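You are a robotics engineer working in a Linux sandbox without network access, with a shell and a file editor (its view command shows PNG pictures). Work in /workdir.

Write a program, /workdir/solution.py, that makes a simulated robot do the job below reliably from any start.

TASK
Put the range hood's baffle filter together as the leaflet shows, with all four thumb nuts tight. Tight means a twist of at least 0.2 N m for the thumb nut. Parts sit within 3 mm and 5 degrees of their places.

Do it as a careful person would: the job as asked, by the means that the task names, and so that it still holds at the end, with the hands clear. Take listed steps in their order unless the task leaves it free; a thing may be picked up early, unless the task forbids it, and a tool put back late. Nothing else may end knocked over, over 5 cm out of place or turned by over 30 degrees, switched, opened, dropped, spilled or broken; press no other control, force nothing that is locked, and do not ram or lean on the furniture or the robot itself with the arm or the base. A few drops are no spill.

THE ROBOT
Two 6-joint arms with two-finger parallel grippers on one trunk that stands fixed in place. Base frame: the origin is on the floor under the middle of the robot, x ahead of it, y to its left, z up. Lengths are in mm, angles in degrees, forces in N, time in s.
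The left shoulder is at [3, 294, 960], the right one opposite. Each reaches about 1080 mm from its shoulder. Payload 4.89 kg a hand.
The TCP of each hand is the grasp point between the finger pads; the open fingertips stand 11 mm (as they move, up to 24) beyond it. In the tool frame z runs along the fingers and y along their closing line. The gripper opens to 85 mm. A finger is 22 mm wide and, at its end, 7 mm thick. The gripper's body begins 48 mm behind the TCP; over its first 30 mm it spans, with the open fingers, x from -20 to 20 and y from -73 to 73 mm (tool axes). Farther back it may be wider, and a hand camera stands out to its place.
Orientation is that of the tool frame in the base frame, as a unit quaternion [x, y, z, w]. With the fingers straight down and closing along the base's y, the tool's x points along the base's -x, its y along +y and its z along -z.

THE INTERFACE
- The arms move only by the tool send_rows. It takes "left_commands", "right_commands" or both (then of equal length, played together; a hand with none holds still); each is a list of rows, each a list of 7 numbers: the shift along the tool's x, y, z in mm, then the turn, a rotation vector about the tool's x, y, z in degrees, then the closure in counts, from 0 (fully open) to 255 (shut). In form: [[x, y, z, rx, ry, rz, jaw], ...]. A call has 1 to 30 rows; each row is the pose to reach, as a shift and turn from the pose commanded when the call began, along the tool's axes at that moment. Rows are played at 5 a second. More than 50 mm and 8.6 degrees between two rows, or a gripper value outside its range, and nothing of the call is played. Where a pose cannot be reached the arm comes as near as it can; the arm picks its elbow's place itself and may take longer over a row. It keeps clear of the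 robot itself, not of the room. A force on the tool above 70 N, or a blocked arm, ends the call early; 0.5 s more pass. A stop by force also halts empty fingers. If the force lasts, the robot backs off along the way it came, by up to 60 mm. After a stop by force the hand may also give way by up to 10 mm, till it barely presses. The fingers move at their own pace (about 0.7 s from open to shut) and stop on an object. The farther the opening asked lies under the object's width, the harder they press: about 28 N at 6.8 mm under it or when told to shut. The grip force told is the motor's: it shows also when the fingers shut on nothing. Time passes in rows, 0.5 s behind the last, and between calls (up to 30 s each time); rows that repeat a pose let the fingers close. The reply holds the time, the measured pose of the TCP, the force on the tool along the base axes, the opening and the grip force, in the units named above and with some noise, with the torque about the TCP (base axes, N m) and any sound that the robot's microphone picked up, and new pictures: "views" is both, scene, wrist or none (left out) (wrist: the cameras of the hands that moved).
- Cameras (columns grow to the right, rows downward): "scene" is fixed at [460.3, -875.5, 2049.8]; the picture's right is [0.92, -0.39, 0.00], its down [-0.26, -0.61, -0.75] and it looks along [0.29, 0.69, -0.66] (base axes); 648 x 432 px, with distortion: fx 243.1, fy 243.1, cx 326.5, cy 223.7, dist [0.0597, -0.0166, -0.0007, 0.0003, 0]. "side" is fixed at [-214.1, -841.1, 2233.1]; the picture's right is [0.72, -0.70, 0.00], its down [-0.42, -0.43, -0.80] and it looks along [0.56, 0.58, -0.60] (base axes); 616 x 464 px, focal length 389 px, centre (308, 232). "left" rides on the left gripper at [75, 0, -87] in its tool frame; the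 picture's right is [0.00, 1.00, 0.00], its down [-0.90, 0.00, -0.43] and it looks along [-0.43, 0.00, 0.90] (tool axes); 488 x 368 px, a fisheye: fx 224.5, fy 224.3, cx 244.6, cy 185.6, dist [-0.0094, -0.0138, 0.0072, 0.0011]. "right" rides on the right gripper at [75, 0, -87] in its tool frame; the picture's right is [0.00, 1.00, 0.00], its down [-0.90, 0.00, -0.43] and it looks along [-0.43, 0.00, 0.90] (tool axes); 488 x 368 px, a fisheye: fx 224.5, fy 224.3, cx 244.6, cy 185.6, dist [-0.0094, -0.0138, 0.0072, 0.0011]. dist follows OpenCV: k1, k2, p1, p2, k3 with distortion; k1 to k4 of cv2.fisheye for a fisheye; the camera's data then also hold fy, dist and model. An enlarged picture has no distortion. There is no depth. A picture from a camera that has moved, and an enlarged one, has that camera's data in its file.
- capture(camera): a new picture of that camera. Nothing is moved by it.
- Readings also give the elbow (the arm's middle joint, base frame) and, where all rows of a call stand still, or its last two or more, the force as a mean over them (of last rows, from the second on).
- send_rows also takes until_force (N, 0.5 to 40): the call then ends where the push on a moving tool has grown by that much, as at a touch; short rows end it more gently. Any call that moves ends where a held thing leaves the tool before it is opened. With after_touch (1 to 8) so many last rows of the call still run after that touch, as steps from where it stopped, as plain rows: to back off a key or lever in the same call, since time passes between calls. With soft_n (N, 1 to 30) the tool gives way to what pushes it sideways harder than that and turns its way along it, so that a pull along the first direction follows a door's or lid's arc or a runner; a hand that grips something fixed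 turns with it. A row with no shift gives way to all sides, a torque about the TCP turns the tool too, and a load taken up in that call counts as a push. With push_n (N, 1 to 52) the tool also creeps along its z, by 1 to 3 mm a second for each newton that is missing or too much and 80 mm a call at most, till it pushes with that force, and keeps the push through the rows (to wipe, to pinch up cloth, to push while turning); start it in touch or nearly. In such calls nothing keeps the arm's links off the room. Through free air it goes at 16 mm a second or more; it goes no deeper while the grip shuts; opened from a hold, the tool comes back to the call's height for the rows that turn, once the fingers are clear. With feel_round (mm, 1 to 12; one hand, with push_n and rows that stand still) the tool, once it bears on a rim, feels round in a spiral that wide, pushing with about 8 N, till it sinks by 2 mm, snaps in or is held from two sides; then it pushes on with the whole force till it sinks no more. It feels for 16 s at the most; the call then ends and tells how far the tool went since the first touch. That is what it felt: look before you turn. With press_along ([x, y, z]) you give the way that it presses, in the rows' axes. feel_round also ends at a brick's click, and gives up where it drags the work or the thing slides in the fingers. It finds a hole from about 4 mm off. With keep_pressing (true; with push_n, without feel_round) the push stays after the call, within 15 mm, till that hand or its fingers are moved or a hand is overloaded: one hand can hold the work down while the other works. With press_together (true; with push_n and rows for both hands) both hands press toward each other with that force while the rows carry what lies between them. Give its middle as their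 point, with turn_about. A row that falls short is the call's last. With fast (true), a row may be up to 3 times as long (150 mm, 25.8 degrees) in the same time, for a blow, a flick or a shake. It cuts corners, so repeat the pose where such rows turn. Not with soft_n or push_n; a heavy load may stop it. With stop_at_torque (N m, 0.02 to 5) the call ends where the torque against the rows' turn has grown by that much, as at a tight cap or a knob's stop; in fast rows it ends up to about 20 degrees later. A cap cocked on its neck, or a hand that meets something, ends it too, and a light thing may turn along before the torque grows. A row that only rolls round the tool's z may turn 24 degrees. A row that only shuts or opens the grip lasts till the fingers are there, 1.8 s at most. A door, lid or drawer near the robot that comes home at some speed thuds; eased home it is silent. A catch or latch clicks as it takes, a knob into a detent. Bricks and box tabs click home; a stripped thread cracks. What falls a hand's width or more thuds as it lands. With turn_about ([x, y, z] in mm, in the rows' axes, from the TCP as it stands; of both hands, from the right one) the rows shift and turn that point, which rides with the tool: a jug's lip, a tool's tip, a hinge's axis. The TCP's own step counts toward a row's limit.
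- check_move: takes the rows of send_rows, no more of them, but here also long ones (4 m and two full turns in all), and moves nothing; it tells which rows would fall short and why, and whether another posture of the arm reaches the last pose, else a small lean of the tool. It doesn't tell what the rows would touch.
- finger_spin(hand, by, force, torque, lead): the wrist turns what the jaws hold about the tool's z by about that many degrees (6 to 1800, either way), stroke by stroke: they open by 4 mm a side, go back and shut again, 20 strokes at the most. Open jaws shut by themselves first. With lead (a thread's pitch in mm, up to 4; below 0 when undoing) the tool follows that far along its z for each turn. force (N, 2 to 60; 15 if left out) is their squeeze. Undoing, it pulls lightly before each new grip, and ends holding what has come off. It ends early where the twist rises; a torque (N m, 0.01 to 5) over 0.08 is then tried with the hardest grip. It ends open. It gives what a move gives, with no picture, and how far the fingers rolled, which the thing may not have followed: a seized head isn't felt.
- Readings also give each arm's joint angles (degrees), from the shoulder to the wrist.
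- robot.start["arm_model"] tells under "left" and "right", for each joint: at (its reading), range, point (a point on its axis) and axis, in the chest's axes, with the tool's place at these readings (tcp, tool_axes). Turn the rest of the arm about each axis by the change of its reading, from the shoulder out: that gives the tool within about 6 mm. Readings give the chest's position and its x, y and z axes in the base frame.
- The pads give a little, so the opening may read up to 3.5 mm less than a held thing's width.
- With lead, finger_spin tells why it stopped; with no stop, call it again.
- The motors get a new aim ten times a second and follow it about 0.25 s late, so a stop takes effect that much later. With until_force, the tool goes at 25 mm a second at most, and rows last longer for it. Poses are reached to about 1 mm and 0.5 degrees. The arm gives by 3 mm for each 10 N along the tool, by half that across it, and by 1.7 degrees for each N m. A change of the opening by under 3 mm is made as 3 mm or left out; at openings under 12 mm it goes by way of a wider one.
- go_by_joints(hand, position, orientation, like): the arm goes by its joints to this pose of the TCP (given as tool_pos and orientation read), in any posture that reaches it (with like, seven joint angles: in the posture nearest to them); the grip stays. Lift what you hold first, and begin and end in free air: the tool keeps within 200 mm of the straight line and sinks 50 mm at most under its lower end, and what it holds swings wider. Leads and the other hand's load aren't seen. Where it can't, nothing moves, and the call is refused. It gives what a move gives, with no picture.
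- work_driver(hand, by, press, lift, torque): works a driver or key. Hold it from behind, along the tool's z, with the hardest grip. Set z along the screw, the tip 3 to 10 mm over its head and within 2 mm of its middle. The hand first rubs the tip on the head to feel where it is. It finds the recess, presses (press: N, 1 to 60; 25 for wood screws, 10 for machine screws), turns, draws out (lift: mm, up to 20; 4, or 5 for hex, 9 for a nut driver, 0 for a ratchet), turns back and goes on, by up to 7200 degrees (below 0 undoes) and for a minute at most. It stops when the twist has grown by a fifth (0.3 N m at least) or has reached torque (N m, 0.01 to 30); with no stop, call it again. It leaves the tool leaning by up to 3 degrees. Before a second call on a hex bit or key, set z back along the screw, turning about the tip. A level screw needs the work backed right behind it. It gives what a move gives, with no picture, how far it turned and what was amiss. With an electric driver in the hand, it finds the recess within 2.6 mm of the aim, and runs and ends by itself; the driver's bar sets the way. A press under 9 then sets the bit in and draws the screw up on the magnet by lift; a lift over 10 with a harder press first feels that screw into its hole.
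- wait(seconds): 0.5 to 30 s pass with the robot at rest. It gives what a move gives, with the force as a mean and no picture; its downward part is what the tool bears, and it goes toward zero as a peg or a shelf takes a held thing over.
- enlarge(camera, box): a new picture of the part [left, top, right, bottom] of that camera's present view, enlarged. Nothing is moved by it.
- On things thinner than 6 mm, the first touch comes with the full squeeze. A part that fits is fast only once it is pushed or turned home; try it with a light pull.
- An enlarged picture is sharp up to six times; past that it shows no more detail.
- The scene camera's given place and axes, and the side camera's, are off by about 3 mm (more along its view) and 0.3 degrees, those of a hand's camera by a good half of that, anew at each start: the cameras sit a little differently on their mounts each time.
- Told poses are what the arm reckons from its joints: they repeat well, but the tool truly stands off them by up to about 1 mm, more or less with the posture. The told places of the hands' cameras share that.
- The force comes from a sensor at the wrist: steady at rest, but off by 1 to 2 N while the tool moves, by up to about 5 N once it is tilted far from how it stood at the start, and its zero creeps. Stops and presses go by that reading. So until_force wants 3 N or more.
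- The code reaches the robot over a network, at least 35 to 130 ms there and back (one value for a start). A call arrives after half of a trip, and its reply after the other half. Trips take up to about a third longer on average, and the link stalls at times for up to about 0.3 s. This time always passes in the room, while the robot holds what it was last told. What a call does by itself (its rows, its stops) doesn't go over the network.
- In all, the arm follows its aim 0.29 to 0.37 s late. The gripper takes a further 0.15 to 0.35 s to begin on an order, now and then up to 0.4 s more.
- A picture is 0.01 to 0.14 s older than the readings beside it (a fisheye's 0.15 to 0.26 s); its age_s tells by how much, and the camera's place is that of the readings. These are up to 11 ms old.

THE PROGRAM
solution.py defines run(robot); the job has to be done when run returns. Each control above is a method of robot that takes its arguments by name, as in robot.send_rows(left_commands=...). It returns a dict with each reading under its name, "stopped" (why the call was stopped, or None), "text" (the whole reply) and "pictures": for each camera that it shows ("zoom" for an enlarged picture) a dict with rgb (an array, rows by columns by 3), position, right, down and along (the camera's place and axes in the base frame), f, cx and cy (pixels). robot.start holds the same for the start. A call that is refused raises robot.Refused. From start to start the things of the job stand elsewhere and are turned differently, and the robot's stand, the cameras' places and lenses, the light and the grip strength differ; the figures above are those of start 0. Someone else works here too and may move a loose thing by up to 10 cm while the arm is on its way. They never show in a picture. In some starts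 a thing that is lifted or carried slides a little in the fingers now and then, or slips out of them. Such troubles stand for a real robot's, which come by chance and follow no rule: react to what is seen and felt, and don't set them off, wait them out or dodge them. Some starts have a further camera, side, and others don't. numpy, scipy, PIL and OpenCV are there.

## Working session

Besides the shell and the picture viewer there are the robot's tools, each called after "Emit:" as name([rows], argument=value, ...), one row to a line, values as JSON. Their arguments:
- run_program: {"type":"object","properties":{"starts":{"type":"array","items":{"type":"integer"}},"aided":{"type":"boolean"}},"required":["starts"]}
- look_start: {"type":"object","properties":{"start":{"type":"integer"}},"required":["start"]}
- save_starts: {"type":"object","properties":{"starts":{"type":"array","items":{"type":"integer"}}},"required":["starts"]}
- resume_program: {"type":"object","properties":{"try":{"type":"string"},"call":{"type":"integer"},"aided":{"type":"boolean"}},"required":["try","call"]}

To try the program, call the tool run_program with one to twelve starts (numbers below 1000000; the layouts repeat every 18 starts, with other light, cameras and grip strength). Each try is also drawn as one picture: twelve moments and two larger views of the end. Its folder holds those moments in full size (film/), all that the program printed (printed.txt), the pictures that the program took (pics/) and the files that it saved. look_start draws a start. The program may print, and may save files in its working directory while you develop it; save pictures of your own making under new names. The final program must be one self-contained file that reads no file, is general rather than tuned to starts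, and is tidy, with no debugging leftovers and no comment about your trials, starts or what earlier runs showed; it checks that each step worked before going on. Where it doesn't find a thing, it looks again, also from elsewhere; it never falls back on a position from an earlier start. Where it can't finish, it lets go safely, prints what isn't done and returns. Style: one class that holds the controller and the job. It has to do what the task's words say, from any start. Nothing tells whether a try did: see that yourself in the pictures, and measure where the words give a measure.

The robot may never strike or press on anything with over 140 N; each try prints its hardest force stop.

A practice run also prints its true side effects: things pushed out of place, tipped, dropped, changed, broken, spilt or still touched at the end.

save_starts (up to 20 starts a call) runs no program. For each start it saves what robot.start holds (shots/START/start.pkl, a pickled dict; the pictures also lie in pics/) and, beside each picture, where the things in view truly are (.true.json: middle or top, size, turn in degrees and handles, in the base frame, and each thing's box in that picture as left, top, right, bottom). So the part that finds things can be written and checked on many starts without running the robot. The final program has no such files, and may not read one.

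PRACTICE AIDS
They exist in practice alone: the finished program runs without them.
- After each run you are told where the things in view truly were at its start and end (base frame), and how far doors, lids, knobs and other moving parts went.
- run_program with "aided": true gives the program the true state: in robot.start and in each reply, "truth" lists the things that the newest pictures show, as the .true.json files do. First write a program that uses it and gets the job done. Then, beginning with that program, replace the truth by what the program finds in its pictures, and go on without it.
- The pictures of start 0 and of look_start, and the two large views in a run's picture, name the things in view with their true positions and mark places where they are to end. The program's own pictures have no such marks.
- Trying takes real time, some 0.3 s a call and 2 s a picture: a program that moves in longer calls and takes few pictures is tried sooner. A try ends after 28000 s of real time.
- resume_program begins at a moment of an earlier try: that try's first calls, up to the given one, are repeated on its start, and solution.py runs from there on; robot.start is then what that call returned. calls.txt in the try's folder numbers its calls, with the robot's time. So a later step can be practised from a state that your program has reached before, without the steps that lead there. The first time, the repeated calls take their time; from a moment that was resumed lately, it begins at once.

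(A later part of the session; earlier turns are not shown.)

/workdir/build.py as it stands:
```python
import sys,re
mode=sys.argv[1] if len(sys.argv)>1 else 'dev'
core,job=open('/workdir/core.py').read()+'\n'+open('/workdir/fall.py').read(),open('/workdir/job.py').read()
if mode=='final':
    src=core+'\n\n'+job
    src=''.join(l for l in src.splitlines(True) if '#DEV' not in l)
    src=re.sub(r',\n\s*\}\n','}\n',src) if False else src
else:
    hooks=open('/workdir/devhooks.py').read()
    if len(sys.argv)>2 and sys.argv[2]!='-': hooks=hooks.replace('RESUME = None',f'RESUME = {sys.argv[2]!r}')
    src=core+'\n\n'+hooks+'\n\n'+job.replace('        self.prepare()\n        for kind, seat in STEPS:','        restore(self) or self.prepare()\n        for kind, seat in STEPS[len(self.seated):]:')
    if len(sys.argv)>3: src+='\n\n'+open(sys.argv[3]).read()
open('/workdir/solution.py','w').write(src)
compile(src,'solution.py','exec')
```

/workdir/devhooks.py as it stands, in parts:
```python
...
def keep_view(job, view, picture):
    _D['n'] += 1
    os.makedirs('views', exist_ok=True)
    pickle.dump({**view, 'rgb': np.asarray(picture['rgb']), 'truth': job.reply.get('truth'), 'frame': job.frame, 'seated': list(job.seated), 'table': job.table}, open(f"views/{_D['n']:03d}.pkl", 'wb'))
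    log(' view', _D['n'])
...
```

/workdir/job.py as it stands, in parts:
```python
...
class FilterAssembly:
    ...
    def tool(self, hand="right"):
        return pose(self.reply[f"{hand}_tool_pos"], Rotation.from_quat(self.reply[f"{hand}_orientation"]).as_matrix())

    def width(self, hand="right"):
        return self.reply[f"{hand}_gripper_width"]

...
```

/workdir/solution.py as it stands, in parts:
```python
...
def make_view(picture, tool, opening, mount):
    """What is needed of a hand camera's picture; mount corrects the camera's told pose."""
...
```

```bash
cd /workdir && sed -n 420,745p solution.py; grep -n -B3 -A3 "return view" job.py; grep -n "DEV" core.py fall.py job.py | head -40
```

```text
            "ends": min((end.mean() for end in ends if len(end) >= 5), default=0.0), "weight": weight,
            "points": profile["points"], "pixels": profile["pixels"] + found[:, None] * profile["normal"], "normal": profile["normal"]}


def merit(found):
    return found["quality"] + 0.3 * found["ends"]


def fit(view, kind, guess, search, give, solids=()):
    """Lay a part's shape on the picture's edges: at the guess, or where a search finds a better match.

    search tells how far to look, and give how freely the fit may yield: both for the shifts along and the
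    turns about the part's own axes.
    """
    starts = (guess, search_edges(view, kind, guess, search, solids))
    return max((settle(view, kind, start, guess, give, solids) for start in starts), key=merit)


def fit_lying(view, kind, guess, reach, solids=(), sink=0.3):
    """Fit a part that lies flat, within reach mm of the guess and about sink mm of its height."""
    swing = 0 if kind == "nut" else min(reach / 2, 4)
    return fit(view, kind, guess, (reach, reach, 0, 0, 0, swing), (20, 20, sink, 0.1, 0.1, 10), solids)


def lying_at(view, kind, guess):
    """The pose of a part that the picture shows lying about there; None if it doesn't."""
    found = fit_lying(view, kind, guess, 4, sink=0.15)
    near = apart(found["pose"], guess) < 5 and abs(step_between(guess, found["pose"])[1]) < 3.5
    return found["pose"] if near and found["quality"] > 0.3 and found["ends"] > 0.25 else None


def fit_lengthwise(view, kind, guess):
    """Fit a lying part that may be well off the guess along its length."""
    fits = []
    for shift in (0,) if kind == "nut" else (0, 12, -12, 24, -24):
        fits.append(fit_lying(view, kind, guess @ pose((shift, 0, 0)), 7, sink=2))
        if fits[-1]["ends"] > 0.45:
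            break
    return max(fits, key=lambda found: found["quality"] + found["ends"])


# ---------------------------------------------------------------- finding things from above

CELL = 2.0


def top_view(view, height):
    """The picture laid flat at this height: where each cell lies, if it is seen, and how unlike the wood and how dark it is."""
    eye = view["camera"][:3, 3]
    span = min(1.5 * (eye[2] - height), 420)
    offsets = np.arange(-span, span, CELL)
    points = np.stack(np.meshgrid(eye[0] + offsets, eye[1] + offsets, height), -1)[:, :, 0]
    seen = in_sight(view, points)
    colour = sample(view, project(view, points)) + 4
    warmth = (colour[..., 0] - colour[..., 2]) / (colour[..., 0] + colour[..., 2])
    light = colour.mean(2)
    wood = seen & (warmth >= np.percentile(warmth[seen], 70))
    wood &= light >= np.percentile(light[wood], 20)
    return {"points": points, "seen": seen,
            "foreign": np.clip((0.85 - warmth / np.median(warmth[wood])) / 0.35, 0, 1),
            "gaudy": warmth > 1.3 * np.median(warmth[wood]),
            "dark": np.clip((0.68 - light / np.median(light[wood])) / 0.2, 0, 1)}


# Outlines seen from above: the least score, the boxes (x from, x to, y from, y to) that show the thing, and those that show wood.
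OUTLINES = {
    "channel": (0.68, [(-72, 72, -15, 15)], [(-70, 70, 23, 29), (-70, 70, -29, -23), (81, 89, -14, 14), (-89, -81, -14, 14)]),
    "bar": (0.72, [(-131, 131, -5, 5)], [(-130, 130, 13, 19), (-130, 130, -19, -13), (139, 149, -6, 6), (-149, -139, -6, 6)]),
    "frame": (0.5, [(52, 76, -130, 130), (-76, -52, -130, 130), (-40, 40, 127, 132), (-40, 40, -132, -127)],
              [(88, 96, -130, 130), (-96, -88, -130, 130), (-76, 76, 142, 150), (-76, 76, -150, -142)]),
}


def box_means(image, box):
    """For every cell, the image's mean over a box placed relative to that cell."""
    x0, x1, y0, y1 = np.rint(np.array(box) / CELL).astype(int)
    means = cv2.blur(image, (x1 - x0 + 1, y1 - y0 + 1), anchor=(0, 0))
    return cv2.warpAffine(means, np.float32([[1, 0, -x0], [0, 1, -y0]]), image.shape[::-1], borderValue=0.5)


def peaks(score, least):
    """The cells where the score is at least so high, and higher than all round."""
    return zip(*np.nonzero((score >= least) & (score >= cv2.dilate(score, np.ones((13, 13), np.uint8)))))


def find_outlines(flat):
    """Places where the outlines stand out from the wood, as (score, name, x, y, yaw)."""
    image = np.where(flat["seen"], flat["foreign"], 0.5).astype(np.float32)
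    pad = image.shape[0] // 5
    image = cv2.copyMakeBorder(image, pad, pad, pad, pad, cv2.BORDER_CONSTANT, value=0.5)
    size = image.shape[::-1]
    best = {name: np.full(image.shape, -1, np.float32) for name in OUTLINES}
    best_yaw = {name: np.zeros(image.shape) for name in OUTLINES}
    for yaw in np.arange(-90, 90, 2.5):
        turn = cv2.getRotationMatrix2D((size[0] / 2, size[1] / 2), yaw, 1)
        turned = cv2.warpAffine(image, turn, size, borderValue=0.5)
        for name in OUTLINES:
            thing, wood = (sum(box_means(turned, box) for box in boxes) / len(boxes) for boxes in OUTLINES[name][1:])
            score = cv2.warpAffine(thing - wood, turn, size, flags=cv2.INTER_LINEAR | cv2.WARP_INVERSE_MAP)
            best_yaw[name][score > best[name]] = yaw
            best[name] = np.maximum(best[name], score)
    left, top = flat["points"][0, 0, :2] - pad * CELL
    return [(best[name][row, column], name, left + column * CELL, top + row * CELL, best_yaw[name][row, column])
            for name in OUTLINES for row, column in peaks(best[name], OUTLINES[name][0])]


def find_discs(flat):
    """Places of dark grey discs of a nut's size, as (score, name, x, y, yaw)."""
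    disc = np.where(flat["seen"], flat["foreign"] * (0.3 + 0.7 * flat["dark"]), 0.4).astype(np.float32)
    around = np.where(flat["seen"], flat["foreign"], 0.3).astype(np.float32)
    radius = np.hypot(*np.mgrid[-12:13, -12:13]) * CELL
    inner, outer = (radius > 7) & (radius <= 12.5), (radius >= 18) & (radius <= 23)
    score = cv2.filter2D(disc, -1, inner / inner.sum()) - 2 * cv2.filter2D(around, -1, outer / outer.sum())
    return [(score[cell], "nut", *flat["points"][cell][:2], 0.0) for cell in peaks(score, 0.35)]


def shows_holes(view, where):
    """Whether a channel lying there has a cover's holes on top; None where their places are out of sight."""
    contrasts = []
    for x in (-51, 51):
        points = apply(where, np.vstack([ring(x, 0, 15, radius, 12)[:, :3] for radius in (1.2, 7)]))
        if in_sight(view, points).all():
            light = sample(view, project(view, points)[None])[0].mean(1)
            contrasts.append(1 - light[:12].mean() / np.median(light[12:]))
    return np.mean(contrasts) > 0.09 if contrasts else None


def shows_wood(flat, kind, where):
    """Whether the top view shows bare table where a part was."""
    half = SHAPES[kind]["size"] * (0.35, 0.2, 0)
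    points = apply(where, box_points([(-half, half)], (7, 7, 1)))
    column, row = np.rint((points[:, :2] - flat["points"][0, 0, :2]) / CELL).astype(int).T
    inside = (np.minimum(column, row) >= 0) & (np.maximum(column, row) < len(flat["seen"]))
    cells = row[inside], column[inside]
    return np.sum(flat["seen"][cells] & (flat["foreign"][cells] < 0.2)) > 0.4 * len(points)


# ---------------------------------------------------------------- finding a part that has fallen

MAP_CORNER, MAP_CELLS = np.array([300.0, -950.0]), (800, 520)
DIRECTIONS = 12
SEARCH_ROUNDS = {2: (1, 1, 1, 0.7, 0.7), 1: (0.6, 0.5, 0.5, 0.4, 0.4), 0: (0.3, 0.25, 0.2, 0.15, 0.1, 0.1)}  # step sizes by blur


def map_cells(points):
    """The columns and rows of the table's map at these points."""
    return np.clip(np.rint((points[..., :2] - MAP_CORNER) / CELL), 0, np.array(MAP_CELLS[::-1]) - 1).astype(np.int32)


def batches(rows, size=500):
    return (rows[first:first + size] for first in range(0, len(rows), size))


def poses_of(states):
    """Poses from rows of x, y, z, yaw, tilt and roll."""
    poses = np.tile(np.eye(4), (len(states), 1, 1))
    poses[:, :3, :3] = Rotation.from_euler("ZYX", states[:, 3:], degrees=True).as_matrix()
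    poses[:, :3, 3] = states[:, :3]
    return poses


@functools.lru_cache(maxsize=None)
def rim_of(shape):
    """A few samples of a shape's outer edges, and points on its plain face. An open channel shows the feet of both walls."""
    length, width, height = SHAPES[shape]["size"] * (0.5, 0.5, 1)
    face = TOP[shape]
    if shape in ROUND:
        return SHAPES[shape]["edges"][::2], ring(0, 0, face, 7 if shape == "nut" else 10.5, 8)[:, :3]
    if shape == "nut on edge":
        return SHAPES[shape]["edges"][::2], box_points([((-9, -2, face), (9, 2, face))], (4, 2, 1))
    edges = mirrored(SHAPES[shape]["size"], [
        line((0, width, height), (length, width, height), 1, length / 5), line((length, 0, face), (length, width, face), 1.7, width),
        line((0, width, 0), (length, width, 0), 0.8, length / 3, UP if face < height else (0, 1, 0))], np.zeros((0, 2, 3)))["edges"]
    return edges, np.array([(x * (length - 6), y * width, face) for x in (-1, -0.85, -0.3, 0, 0.3, 0.85, 1) for y in (-0.45, 0.45)])


def direction_of(pieces):
    """The nearest of the DIRECTIONS for pieces of line in a picture."""
    return np.rint(np.arctan2(pieces[..., 1], pieces[..., 0]) * DIRECTIONS / np.pi).astype(int) % DIRECTIONS


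def known_edges(view, solids):
    """For each direction, where the picture has edges of the solids."""
    marks = np.zeros((DIRECTIONS, *view["rgb"].shape[:2]), np.uint8)
    for kind, where in solids:
        edges = SHAPES[kind]["edges"]
        edges = edges[(edges[:, 9] > 0) & in_sight(view, apply(where, edges[:, :3]), solids)]
        starts, ends = (project(view, apply(where, edges[:, :3] + reach * edges[:, 3:6])) for reach in (-1.3, 1.3))
        for start, end, direction in zip(np.rint(starts).astype(int), np.rint(ends).astype(int), direction_of(ends - starts)):
            cv2.line(marks[direction], start, end, 1, 3)
    return marks | np.roll(marks, 1, axis=0) | np.roll(marks, -1, axis=0)


def edge_maps(view, solids, dark):
    """For each blur of the search: how strong the picture's new edges are in each direction.

    A last layer tells how unlike the part's plain face the picture is: how light if the part is dark, else how full of edges.
    """
    light = view["rgb"].mean(2)
    slopes = np.array([np.gradient(channel) for channel in (light, view["rgb"][..., 0] - view["rgb"][..., 2])])
    slopes /= cv2.blur(light, (9, 9)) + 30
    angles = np.linspace(0, np.pi, DIRECTIONS, endpoint=False, dtype=np.float32)
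    across = strength(np.array([np.hypot(*(slopes[:, 0] * np.cos(angle) - slopes[:, 1] * np.sin(angle))) for angle in angles]))
    edges = across - 0.5 * np.roll(across, DIRECTIONS // 2, axis=0)
    edges[known_edges(view, solids) > 0] /= 2
    hidden = (~in_picture(view, np.stack(np.indices(light.shape)[::-1], -1), 2)).astype(np.uint8)
    for box in hand_boxes(view["opening"]):
        corners = project(view, apply(view["tool"], box_points([box])))
        cv2.fillConvexPoly(hidden, cv2.convexHull(corners.astype(np.int32)), 1)
    unlike = np.clip(light / np.median(light) - 0.4, 0, 1) if dark else cv2.GaussianBlur(across.max(0), (0, 0), 1.5)
    maps = {}
    for blur in SEARCH_ROUNDS:
        disc = cv2.getStructuringElement(cv2.MORPH_ELLIPSE, (2 * blur + 1,) * 2)
        spread = [cv2.GaussianBlur(cv2.dilate(one, disc), (0, 0), 0.5 + blur / 2) for one in edges]
        maps[blur] = np.where(hidden, 0.2, [*spread, unlike]).astype(np.float16)
    return maps


def rim_scores(views, maps, blur, shape, states):
    """For each state of a shape, how well the pictures show its edges round a plain face."""
    edges, plain = rim_of(shape)
    turns, count, total = poses_of(states)[:, :3, :3], len(edges), 0
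    points = np.vstack([edges[:, :3] + edges[:, 3:6], edges[:, :3], plain]) @ turns.transpose(0, 2, 1) + states[:, None, :3]
    for view, layers in zip(views, maps):
        ahead, pixels = np.split(project(view, points), [count], axis=1)
        layer = np.pad(direction_of(ahead - pixels[:, :count]), ((0, 0), (0, len(plain))), constant_values=DIRECTIONS)
        column, row = np.clip(np.rint(pixels), 0, np.array(view["rgb"].shape[1::-1]) - 1).astype(int).transpose(2, 0, 1)
        on_edges, on_face = np.split(layers[blur][layer, row, column].astype(float), [count], axis=1)
        eye = np.einsum("nij,ni->nj", turns, view["camera"][:3, 3] - states[:, :3])
        weights = edges[:, 9] * (eye @ edges[:, 6:9].T > np.sum(edges[:, :3] * edges[:, 6:9], 1) + 20)
        match = np.sum((on_edges - 0.3) * weights, 1) / edges[:, 9].sum() + 0.3 - 0.5 * on_face.mean(1)
        total += match * np.clip(2 * eye[:, 2] / np.linalg.norm(eye, axis=1), 0, 1)
    return total / len(views)


def resting(shape, places, ground):
    """The states of a shape laid at these places (x, y, yaw) on the highest things under it; ground is a map of heights."""
    along = np.linspace(-1, 1, 12) * max(SHAPES[shape]["size"][0] / 2 - 15, 5)
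    heading = np.radians(places[:, 2:])
    cells = map_cells(np.stack([places[:, :1] + along * np.cos(heading), places[:, 1:2] + along * np.sin(heading)], -1))
    heights = ground[cells[..., 1], cells[..., 0]]
    near, far = np.array(list(itertools.product(range(6), range(6, 12)))).T
    slopes = (heights[:, far] - heights[:, near]) / (along[far] - along[near])
    middles = heights[:, near] - slopes * along[near]
    rows, best = np.arange(len(places)), middles.argmax(1)
    return np.c_[places[:, :2], middles[rows, best], places[:, 2], -np.degrees(np.arctan(slopes[rows, best])), np.zeros(len(places))]


def search_rim(views, maps, shape, places, ground, known):
    """The best score for a shape near any of these places, and its pose there.

    It cannot sink into the table or be at one of the known places, and it is unlikely to float over the ground.
    """
    scores = np.concatenate([rim_scores(views, maps, max(SEARCH_ROUNDS), shape, resting(shape, some, ground)) for some in batches(places)])
    states = resting(shape, places[np.argsort(-scores)[:3000]], ground)
    states = states[np.sort(np.unique(np.rint(states[:, [0, 1, 3]] / 9), axis=0, return_index=True)[1])[:150]]
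    chance, table, count = np.random.default_rng(0), ground.min(), len(states)
    for blur, sizes in SEARCH_ROUNDS.items():
        for size in sizes:
            steps = chance.normal(size=(60, count, 6)) * (chance.random((60, count, 6)) < 0.6)
            steps[0] = 0
            trials = (states + steps * (3, 3, 5, 2, 4, 8) * size).reshape(-1, 6)
            sag = np.abs(np.sin(np.radians(trials[:, 4:]))) * SHAPES[shape]["size"][:2] / 2
            trials[:, 2] = np.maximum(trials[:, 2], table + sag.sum(1) - 1)
            afloat = trials[:, 2] - sag[:, 1] - resting(shape, trials[:, [0, 1, 3]], ground)[:, 2]
            taken = np.any(np.linalg.norm(trials[:, None, :3] - known, axis=-1) < 7, axis=-1)
            scores = np.concatenate([rim_scores(views, maps, blur, shape, some) for some in batches(trials)])
            scores = (scores - 0.008 * np.clip(afloat, 0, 10) - taken).reshape(-1, count)
            states, scores = trials[scores.argmax(0) * count + np.arange(count)], scores.max(0)
    return scores.max(), poses_of(states)[scores.argmax()]


def find_fallen(views, kind, middle, radius, ground, solids):
    """The shape and the pose of a part that rests within radius of the middle and is none of the solids; or twice None."""
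    offsets, yaws = np.arange(-radius, radius + 1, 4.0), np.arange(-90, 90, 15 if kind == "nut" else 3)
    places = np.stack(np.meshgrid(offsets, offsets, yaws), -1).reshape(-1, 3)
    places = places[np.hypot(*places[:, :2].T) <= radius] + (*middle[:2], 0)
    maps = [edge_maps(view, solids, dark=kind == "nut") for view in views]
    known = np.array([where[:3, 3] for other, where in solids if other in POSTURES[kind]]).reshape(-1, 3)
    finds = {shape: search_rim(views, maps, shape, places[places[:, 2] % 90 == 0] if shape in ROUND else places, ground, known)
             for shape in POSTURES[kind]}
    shape = max(finds, key=lambda name: finds[name][0] + 0.03 * (name == kind))
    return (shape, finds[shape][1]) if finds[shape][0] > (0.33 if kind == "nut" else 0.19) else (None, None)


# ---------------------------------------------------------------- the job

USUAL_TABLE = 740.0
CARRY = 64.0  # a carried part's underside, over the table
HOVER = 125.0  # the TCP over the table, for a close look
SQUEEZE = 8.0  # how far under a part's width the jaws are told to go
TIP_CLEARANCE = {"trough": 6.0, "cover": 6.0, "bar": 1.8, "nut": 3.5,  # the fingertips over the held part's underside
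                 "channel on edge": 22.0, "bar on edge": 9.0, "upturned nut": 2.0, "nut on edge": 14.0}
ENTRY = {"trough": 40.0, "cover": 40.0, "bar": 55.0, "nut": 54.0}  # a part's underside over the table while it is lined up
TOUCH_SPOTS = {"trough": (-34, 24), "cover": (-34, 24), "bar": (-80, 80), "nut": (-4,)}  # along a seated part
NUDGES = ((0, 0), (0, 0), (0.9, 0), (-0.9, 0), (0, 1), (0, -1))  # the shifts with which a part is tried, one after another
THREAD_START = 6.0  # a nut meets the thread that far over its seat
SEATED_TWIST, TIGHT_TWISTS = 0.12, (0.42, 0.36, 0.30, 0.25)  # N m; the lesser twists are for a grip that slips before the first
PARKED = {"left": downward(450, 350, 1050), "right": downward(520, -480, 1030)}
LOOKOUTS = [downward(780, -480, 1000, 0, 5), downward(900, -480, 960, 0, 15), downward(780, -180, 1000, 0, 5),
            downward(730, 100, 980, 10, 8), downward(850, 120, 910, 20, 22)]
MORE_LOOKOUTS = [downward(640, y, 980) for y in (120, -100, -350, -600)] + [downward(850, -300, 960, 0, 12)]
# The rounds of looking for a fallen part: how far round its likely place, and the hand's headings for three pictures.
SEARCHES = [(110, (95, 0, -95)), (110, (-80, 20, 100)), (170, (90, -10, -100)), (110, (-95, 10, 90)), (170, (100, 0, -85))] * 2
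CLUTTER_HEIGHT = 150.0
SURE = 0.75  # the outline score from which a find counts as one of the filter's parts
FRAME_DRAG_RADIUS = 115.0  # how far from its middle the frame rubs on the table; this sets where a pull turns it
DETOUR = 60.0  # the cost of first bringing a part nearer


class Unfinished(Exception):
    """The job cannot go on."""


def width_of(kind):
    return SHAPES[kind]["size"][1]


def grip_on(kind, offset=0.0, pitch=0.0):
    """A tool pose that holds a part across its width, in the part's frame: offset mm from its middle, toward the camera."""
    lean = np.sin(np.radians(pitch))
    tips = downward(11 * lean - offset, 0, TIP_CLEARANCE[kind] + 9 * abs(lean), 0, pitch)
    return moved(tips, (0, 0, -fingertip(width_of(kind)), 0, 0, 0))


def like_turns(shape):
194-            self.move(hand=hand, hold=2, views="wrist")
195-        view = make_view(self.reply["pictures"][hand], self.tool(hand), self.width(hand), self.mount[hand])
196-        keep_view(self, view, self.reply["pictures"][hand])  #DEV
197:        return view
198-
199-    def look_from(self, where, hand="right", opening=WIDE_OPEN, **options):
200-        self.travel(drawn_in(hand, where), hand, opening=opening, hold=2, views="wrist", **options)
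core.py:420:            "score": score,  #DEV
core.py:448:    log('  under', round(found['quality'], 2), round(found['ends'], 2), step_between(guess, found['pose']).round(2), fits=[found])  #DEV
fall.py:147:    log('  fallen', show(finds[shape][1]), [round(find[0], 2) for find in finds.values()], shape.replace(' ', '_'), round(finds[shape][0], 2))  #DEV
job.py:133:            log('  move', hand, stance_of(piece[-1]).round(1), 'miss', miss.round(2), 'F', self.reply[hand + '_contact_force'], 'T', self.reply[hand + '_torque'], 'w', self.width(hand), self.reply[hand + '_gripper_force'], self.reply['stopped'], self.reply['clock'], sounds(self.reply))  #DEV
job.py:149:        log('  roll', round(angle), options, stance_of(self.aim['right']).round(1), self.reply['right_contact_force'], self.reply['right_torque'], self.width(), self.reply['stopped'], self.reply['clock'], sounds(self.reply))  #DEV
job.py:185:        log('feel', round(excess, 2))  #DEV
job.py:196:        keep_view(self, view, self.reply["pictures"][hand])  #DEV
job.py:224:            log('  frame free', round(found['quality'], 2), step_between(self.frame, found['pose']).round(2))  #DEV
job.py:226:        log('  frame', round(found['quality'], 2), step_between(self.frame, found['pose']).round(2), fits=[found])  #DEV
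job.py:239:                log('  frame outline', round(score, 2), round(found['quality'], 2), show(found['pose']), fits=[found])  #DEV
job.py:281:        log('  seen', kind, round(score, 2), round(found['quality'], 2), round(found['ends'], 2), show(found['pose']), fits=[found])  #DEV
job.py:363:            log('calib', state.round(2), [round(found['quality'], 2) for found in fits], [step_between(frame, found['pose']).round(2)[[0, 1, 2, 5]] for found in fits])  #DEV
job.py:459:        log('spot', round(least, 1), show(best))  #DEV
job.py:490:        log('slide', hand, plan['kind'], stance_of(tool).round(1), round(plan['cost'], 1), show(part['pose']))  #DEV
job.py:517:        log('pick', plan['kind'], plan['action'], stance_of(plan['grip']).round(1), round(plan['cost'], 1), show(plan['part']['pose']))  #DEV
job.py:520:            log('NOTE', 'nograsp')  #DEV
job.py:541:        log('  slid', round(found['quality'], 2), round(found['ends'], 2), slide.round(2), 'believed', self.held_at(plan)[:3].round(4).tolist(), fits=[found])  #DEV
job.py:576:        log('NOTE', 'recover')  #DEV
job.py:635:        log('retrieve', plan['kind'], shape, stance_of(plan['tool']).round(1), stance_of(plan['grip']).round(1), plan['opening'], round(self.hindrance(maps, plan["tool"], plan["opening"]), 1))  #DEV
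job.py:647:        log('NOTE', 'noretrieve')  #DEV
job.py:672:        log('  lined', 'believed', self.held_at(plan)[:3].round(4).tolist())  #DEV
job.py:691:        log('tilted', round(short, 2))  #DEV
job.py:696:        log('insert', kind, 'gap', round(gap, 2), 'short', round(short, 2))  #DEV
job.py:705:            log('NOTE', 'round', round(short, 1))  #DEV
job.py:708:        log('insert', kind, 'gap', 0, 'short', round(short, 2), step_between(home, self.tool()).round(2))  #DEV
job.py:798:        log('pull', distance, turn, show(goal))  #DEV
job.py:834:                log('TROUBLE')  #DEV
job.py:841:            checkpoint(self)  #DEV
job.py:845:        checkpoint(self)  #DEV
```

```bash
cd /workdir && python3 - <<'EOF'
s=open('job.py').read()
old='''        view = make_view(self.reply["pictures"][hand], self.tool(hand), self.width(hand), self.mount[hand])
        keep_view(self, view, self.reply["pictures"][hand])  #DEV
        return view
'''
new='''        view = make_view(self.reply["pictures"][hand], self.tool(hand), self.width(hand), self.mount[hand])  #DEV
        keep_view(self, view, self.reply["pictures"][hand])  #DEV
        return view  #DEV
        return make_view(self.reply["pictures"][hand], self.tool(hand), self.width(hand), self.mount[hand])
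'''
assert old in s
open('job.py','w').write(s.replace(old,new))
EOF
python3 build.py final && diff old/final_b.py solution.py; python3 -c "import solution" && cp solution.py old/final_c.py && md5sum solution.py
```

```text
896,897c896
<         view = make_view(self.reply["pictures"][hand], self.tool(hand), self.width(hand), self.mount[hand])
<         return view
---
>         return make_view(self.reply["pictures"][hand], self.tool(hand), self.width(hand), self.mount[hand])
d6d33c0141d6ca500b9f68a2b2fc6198  solution.py
```

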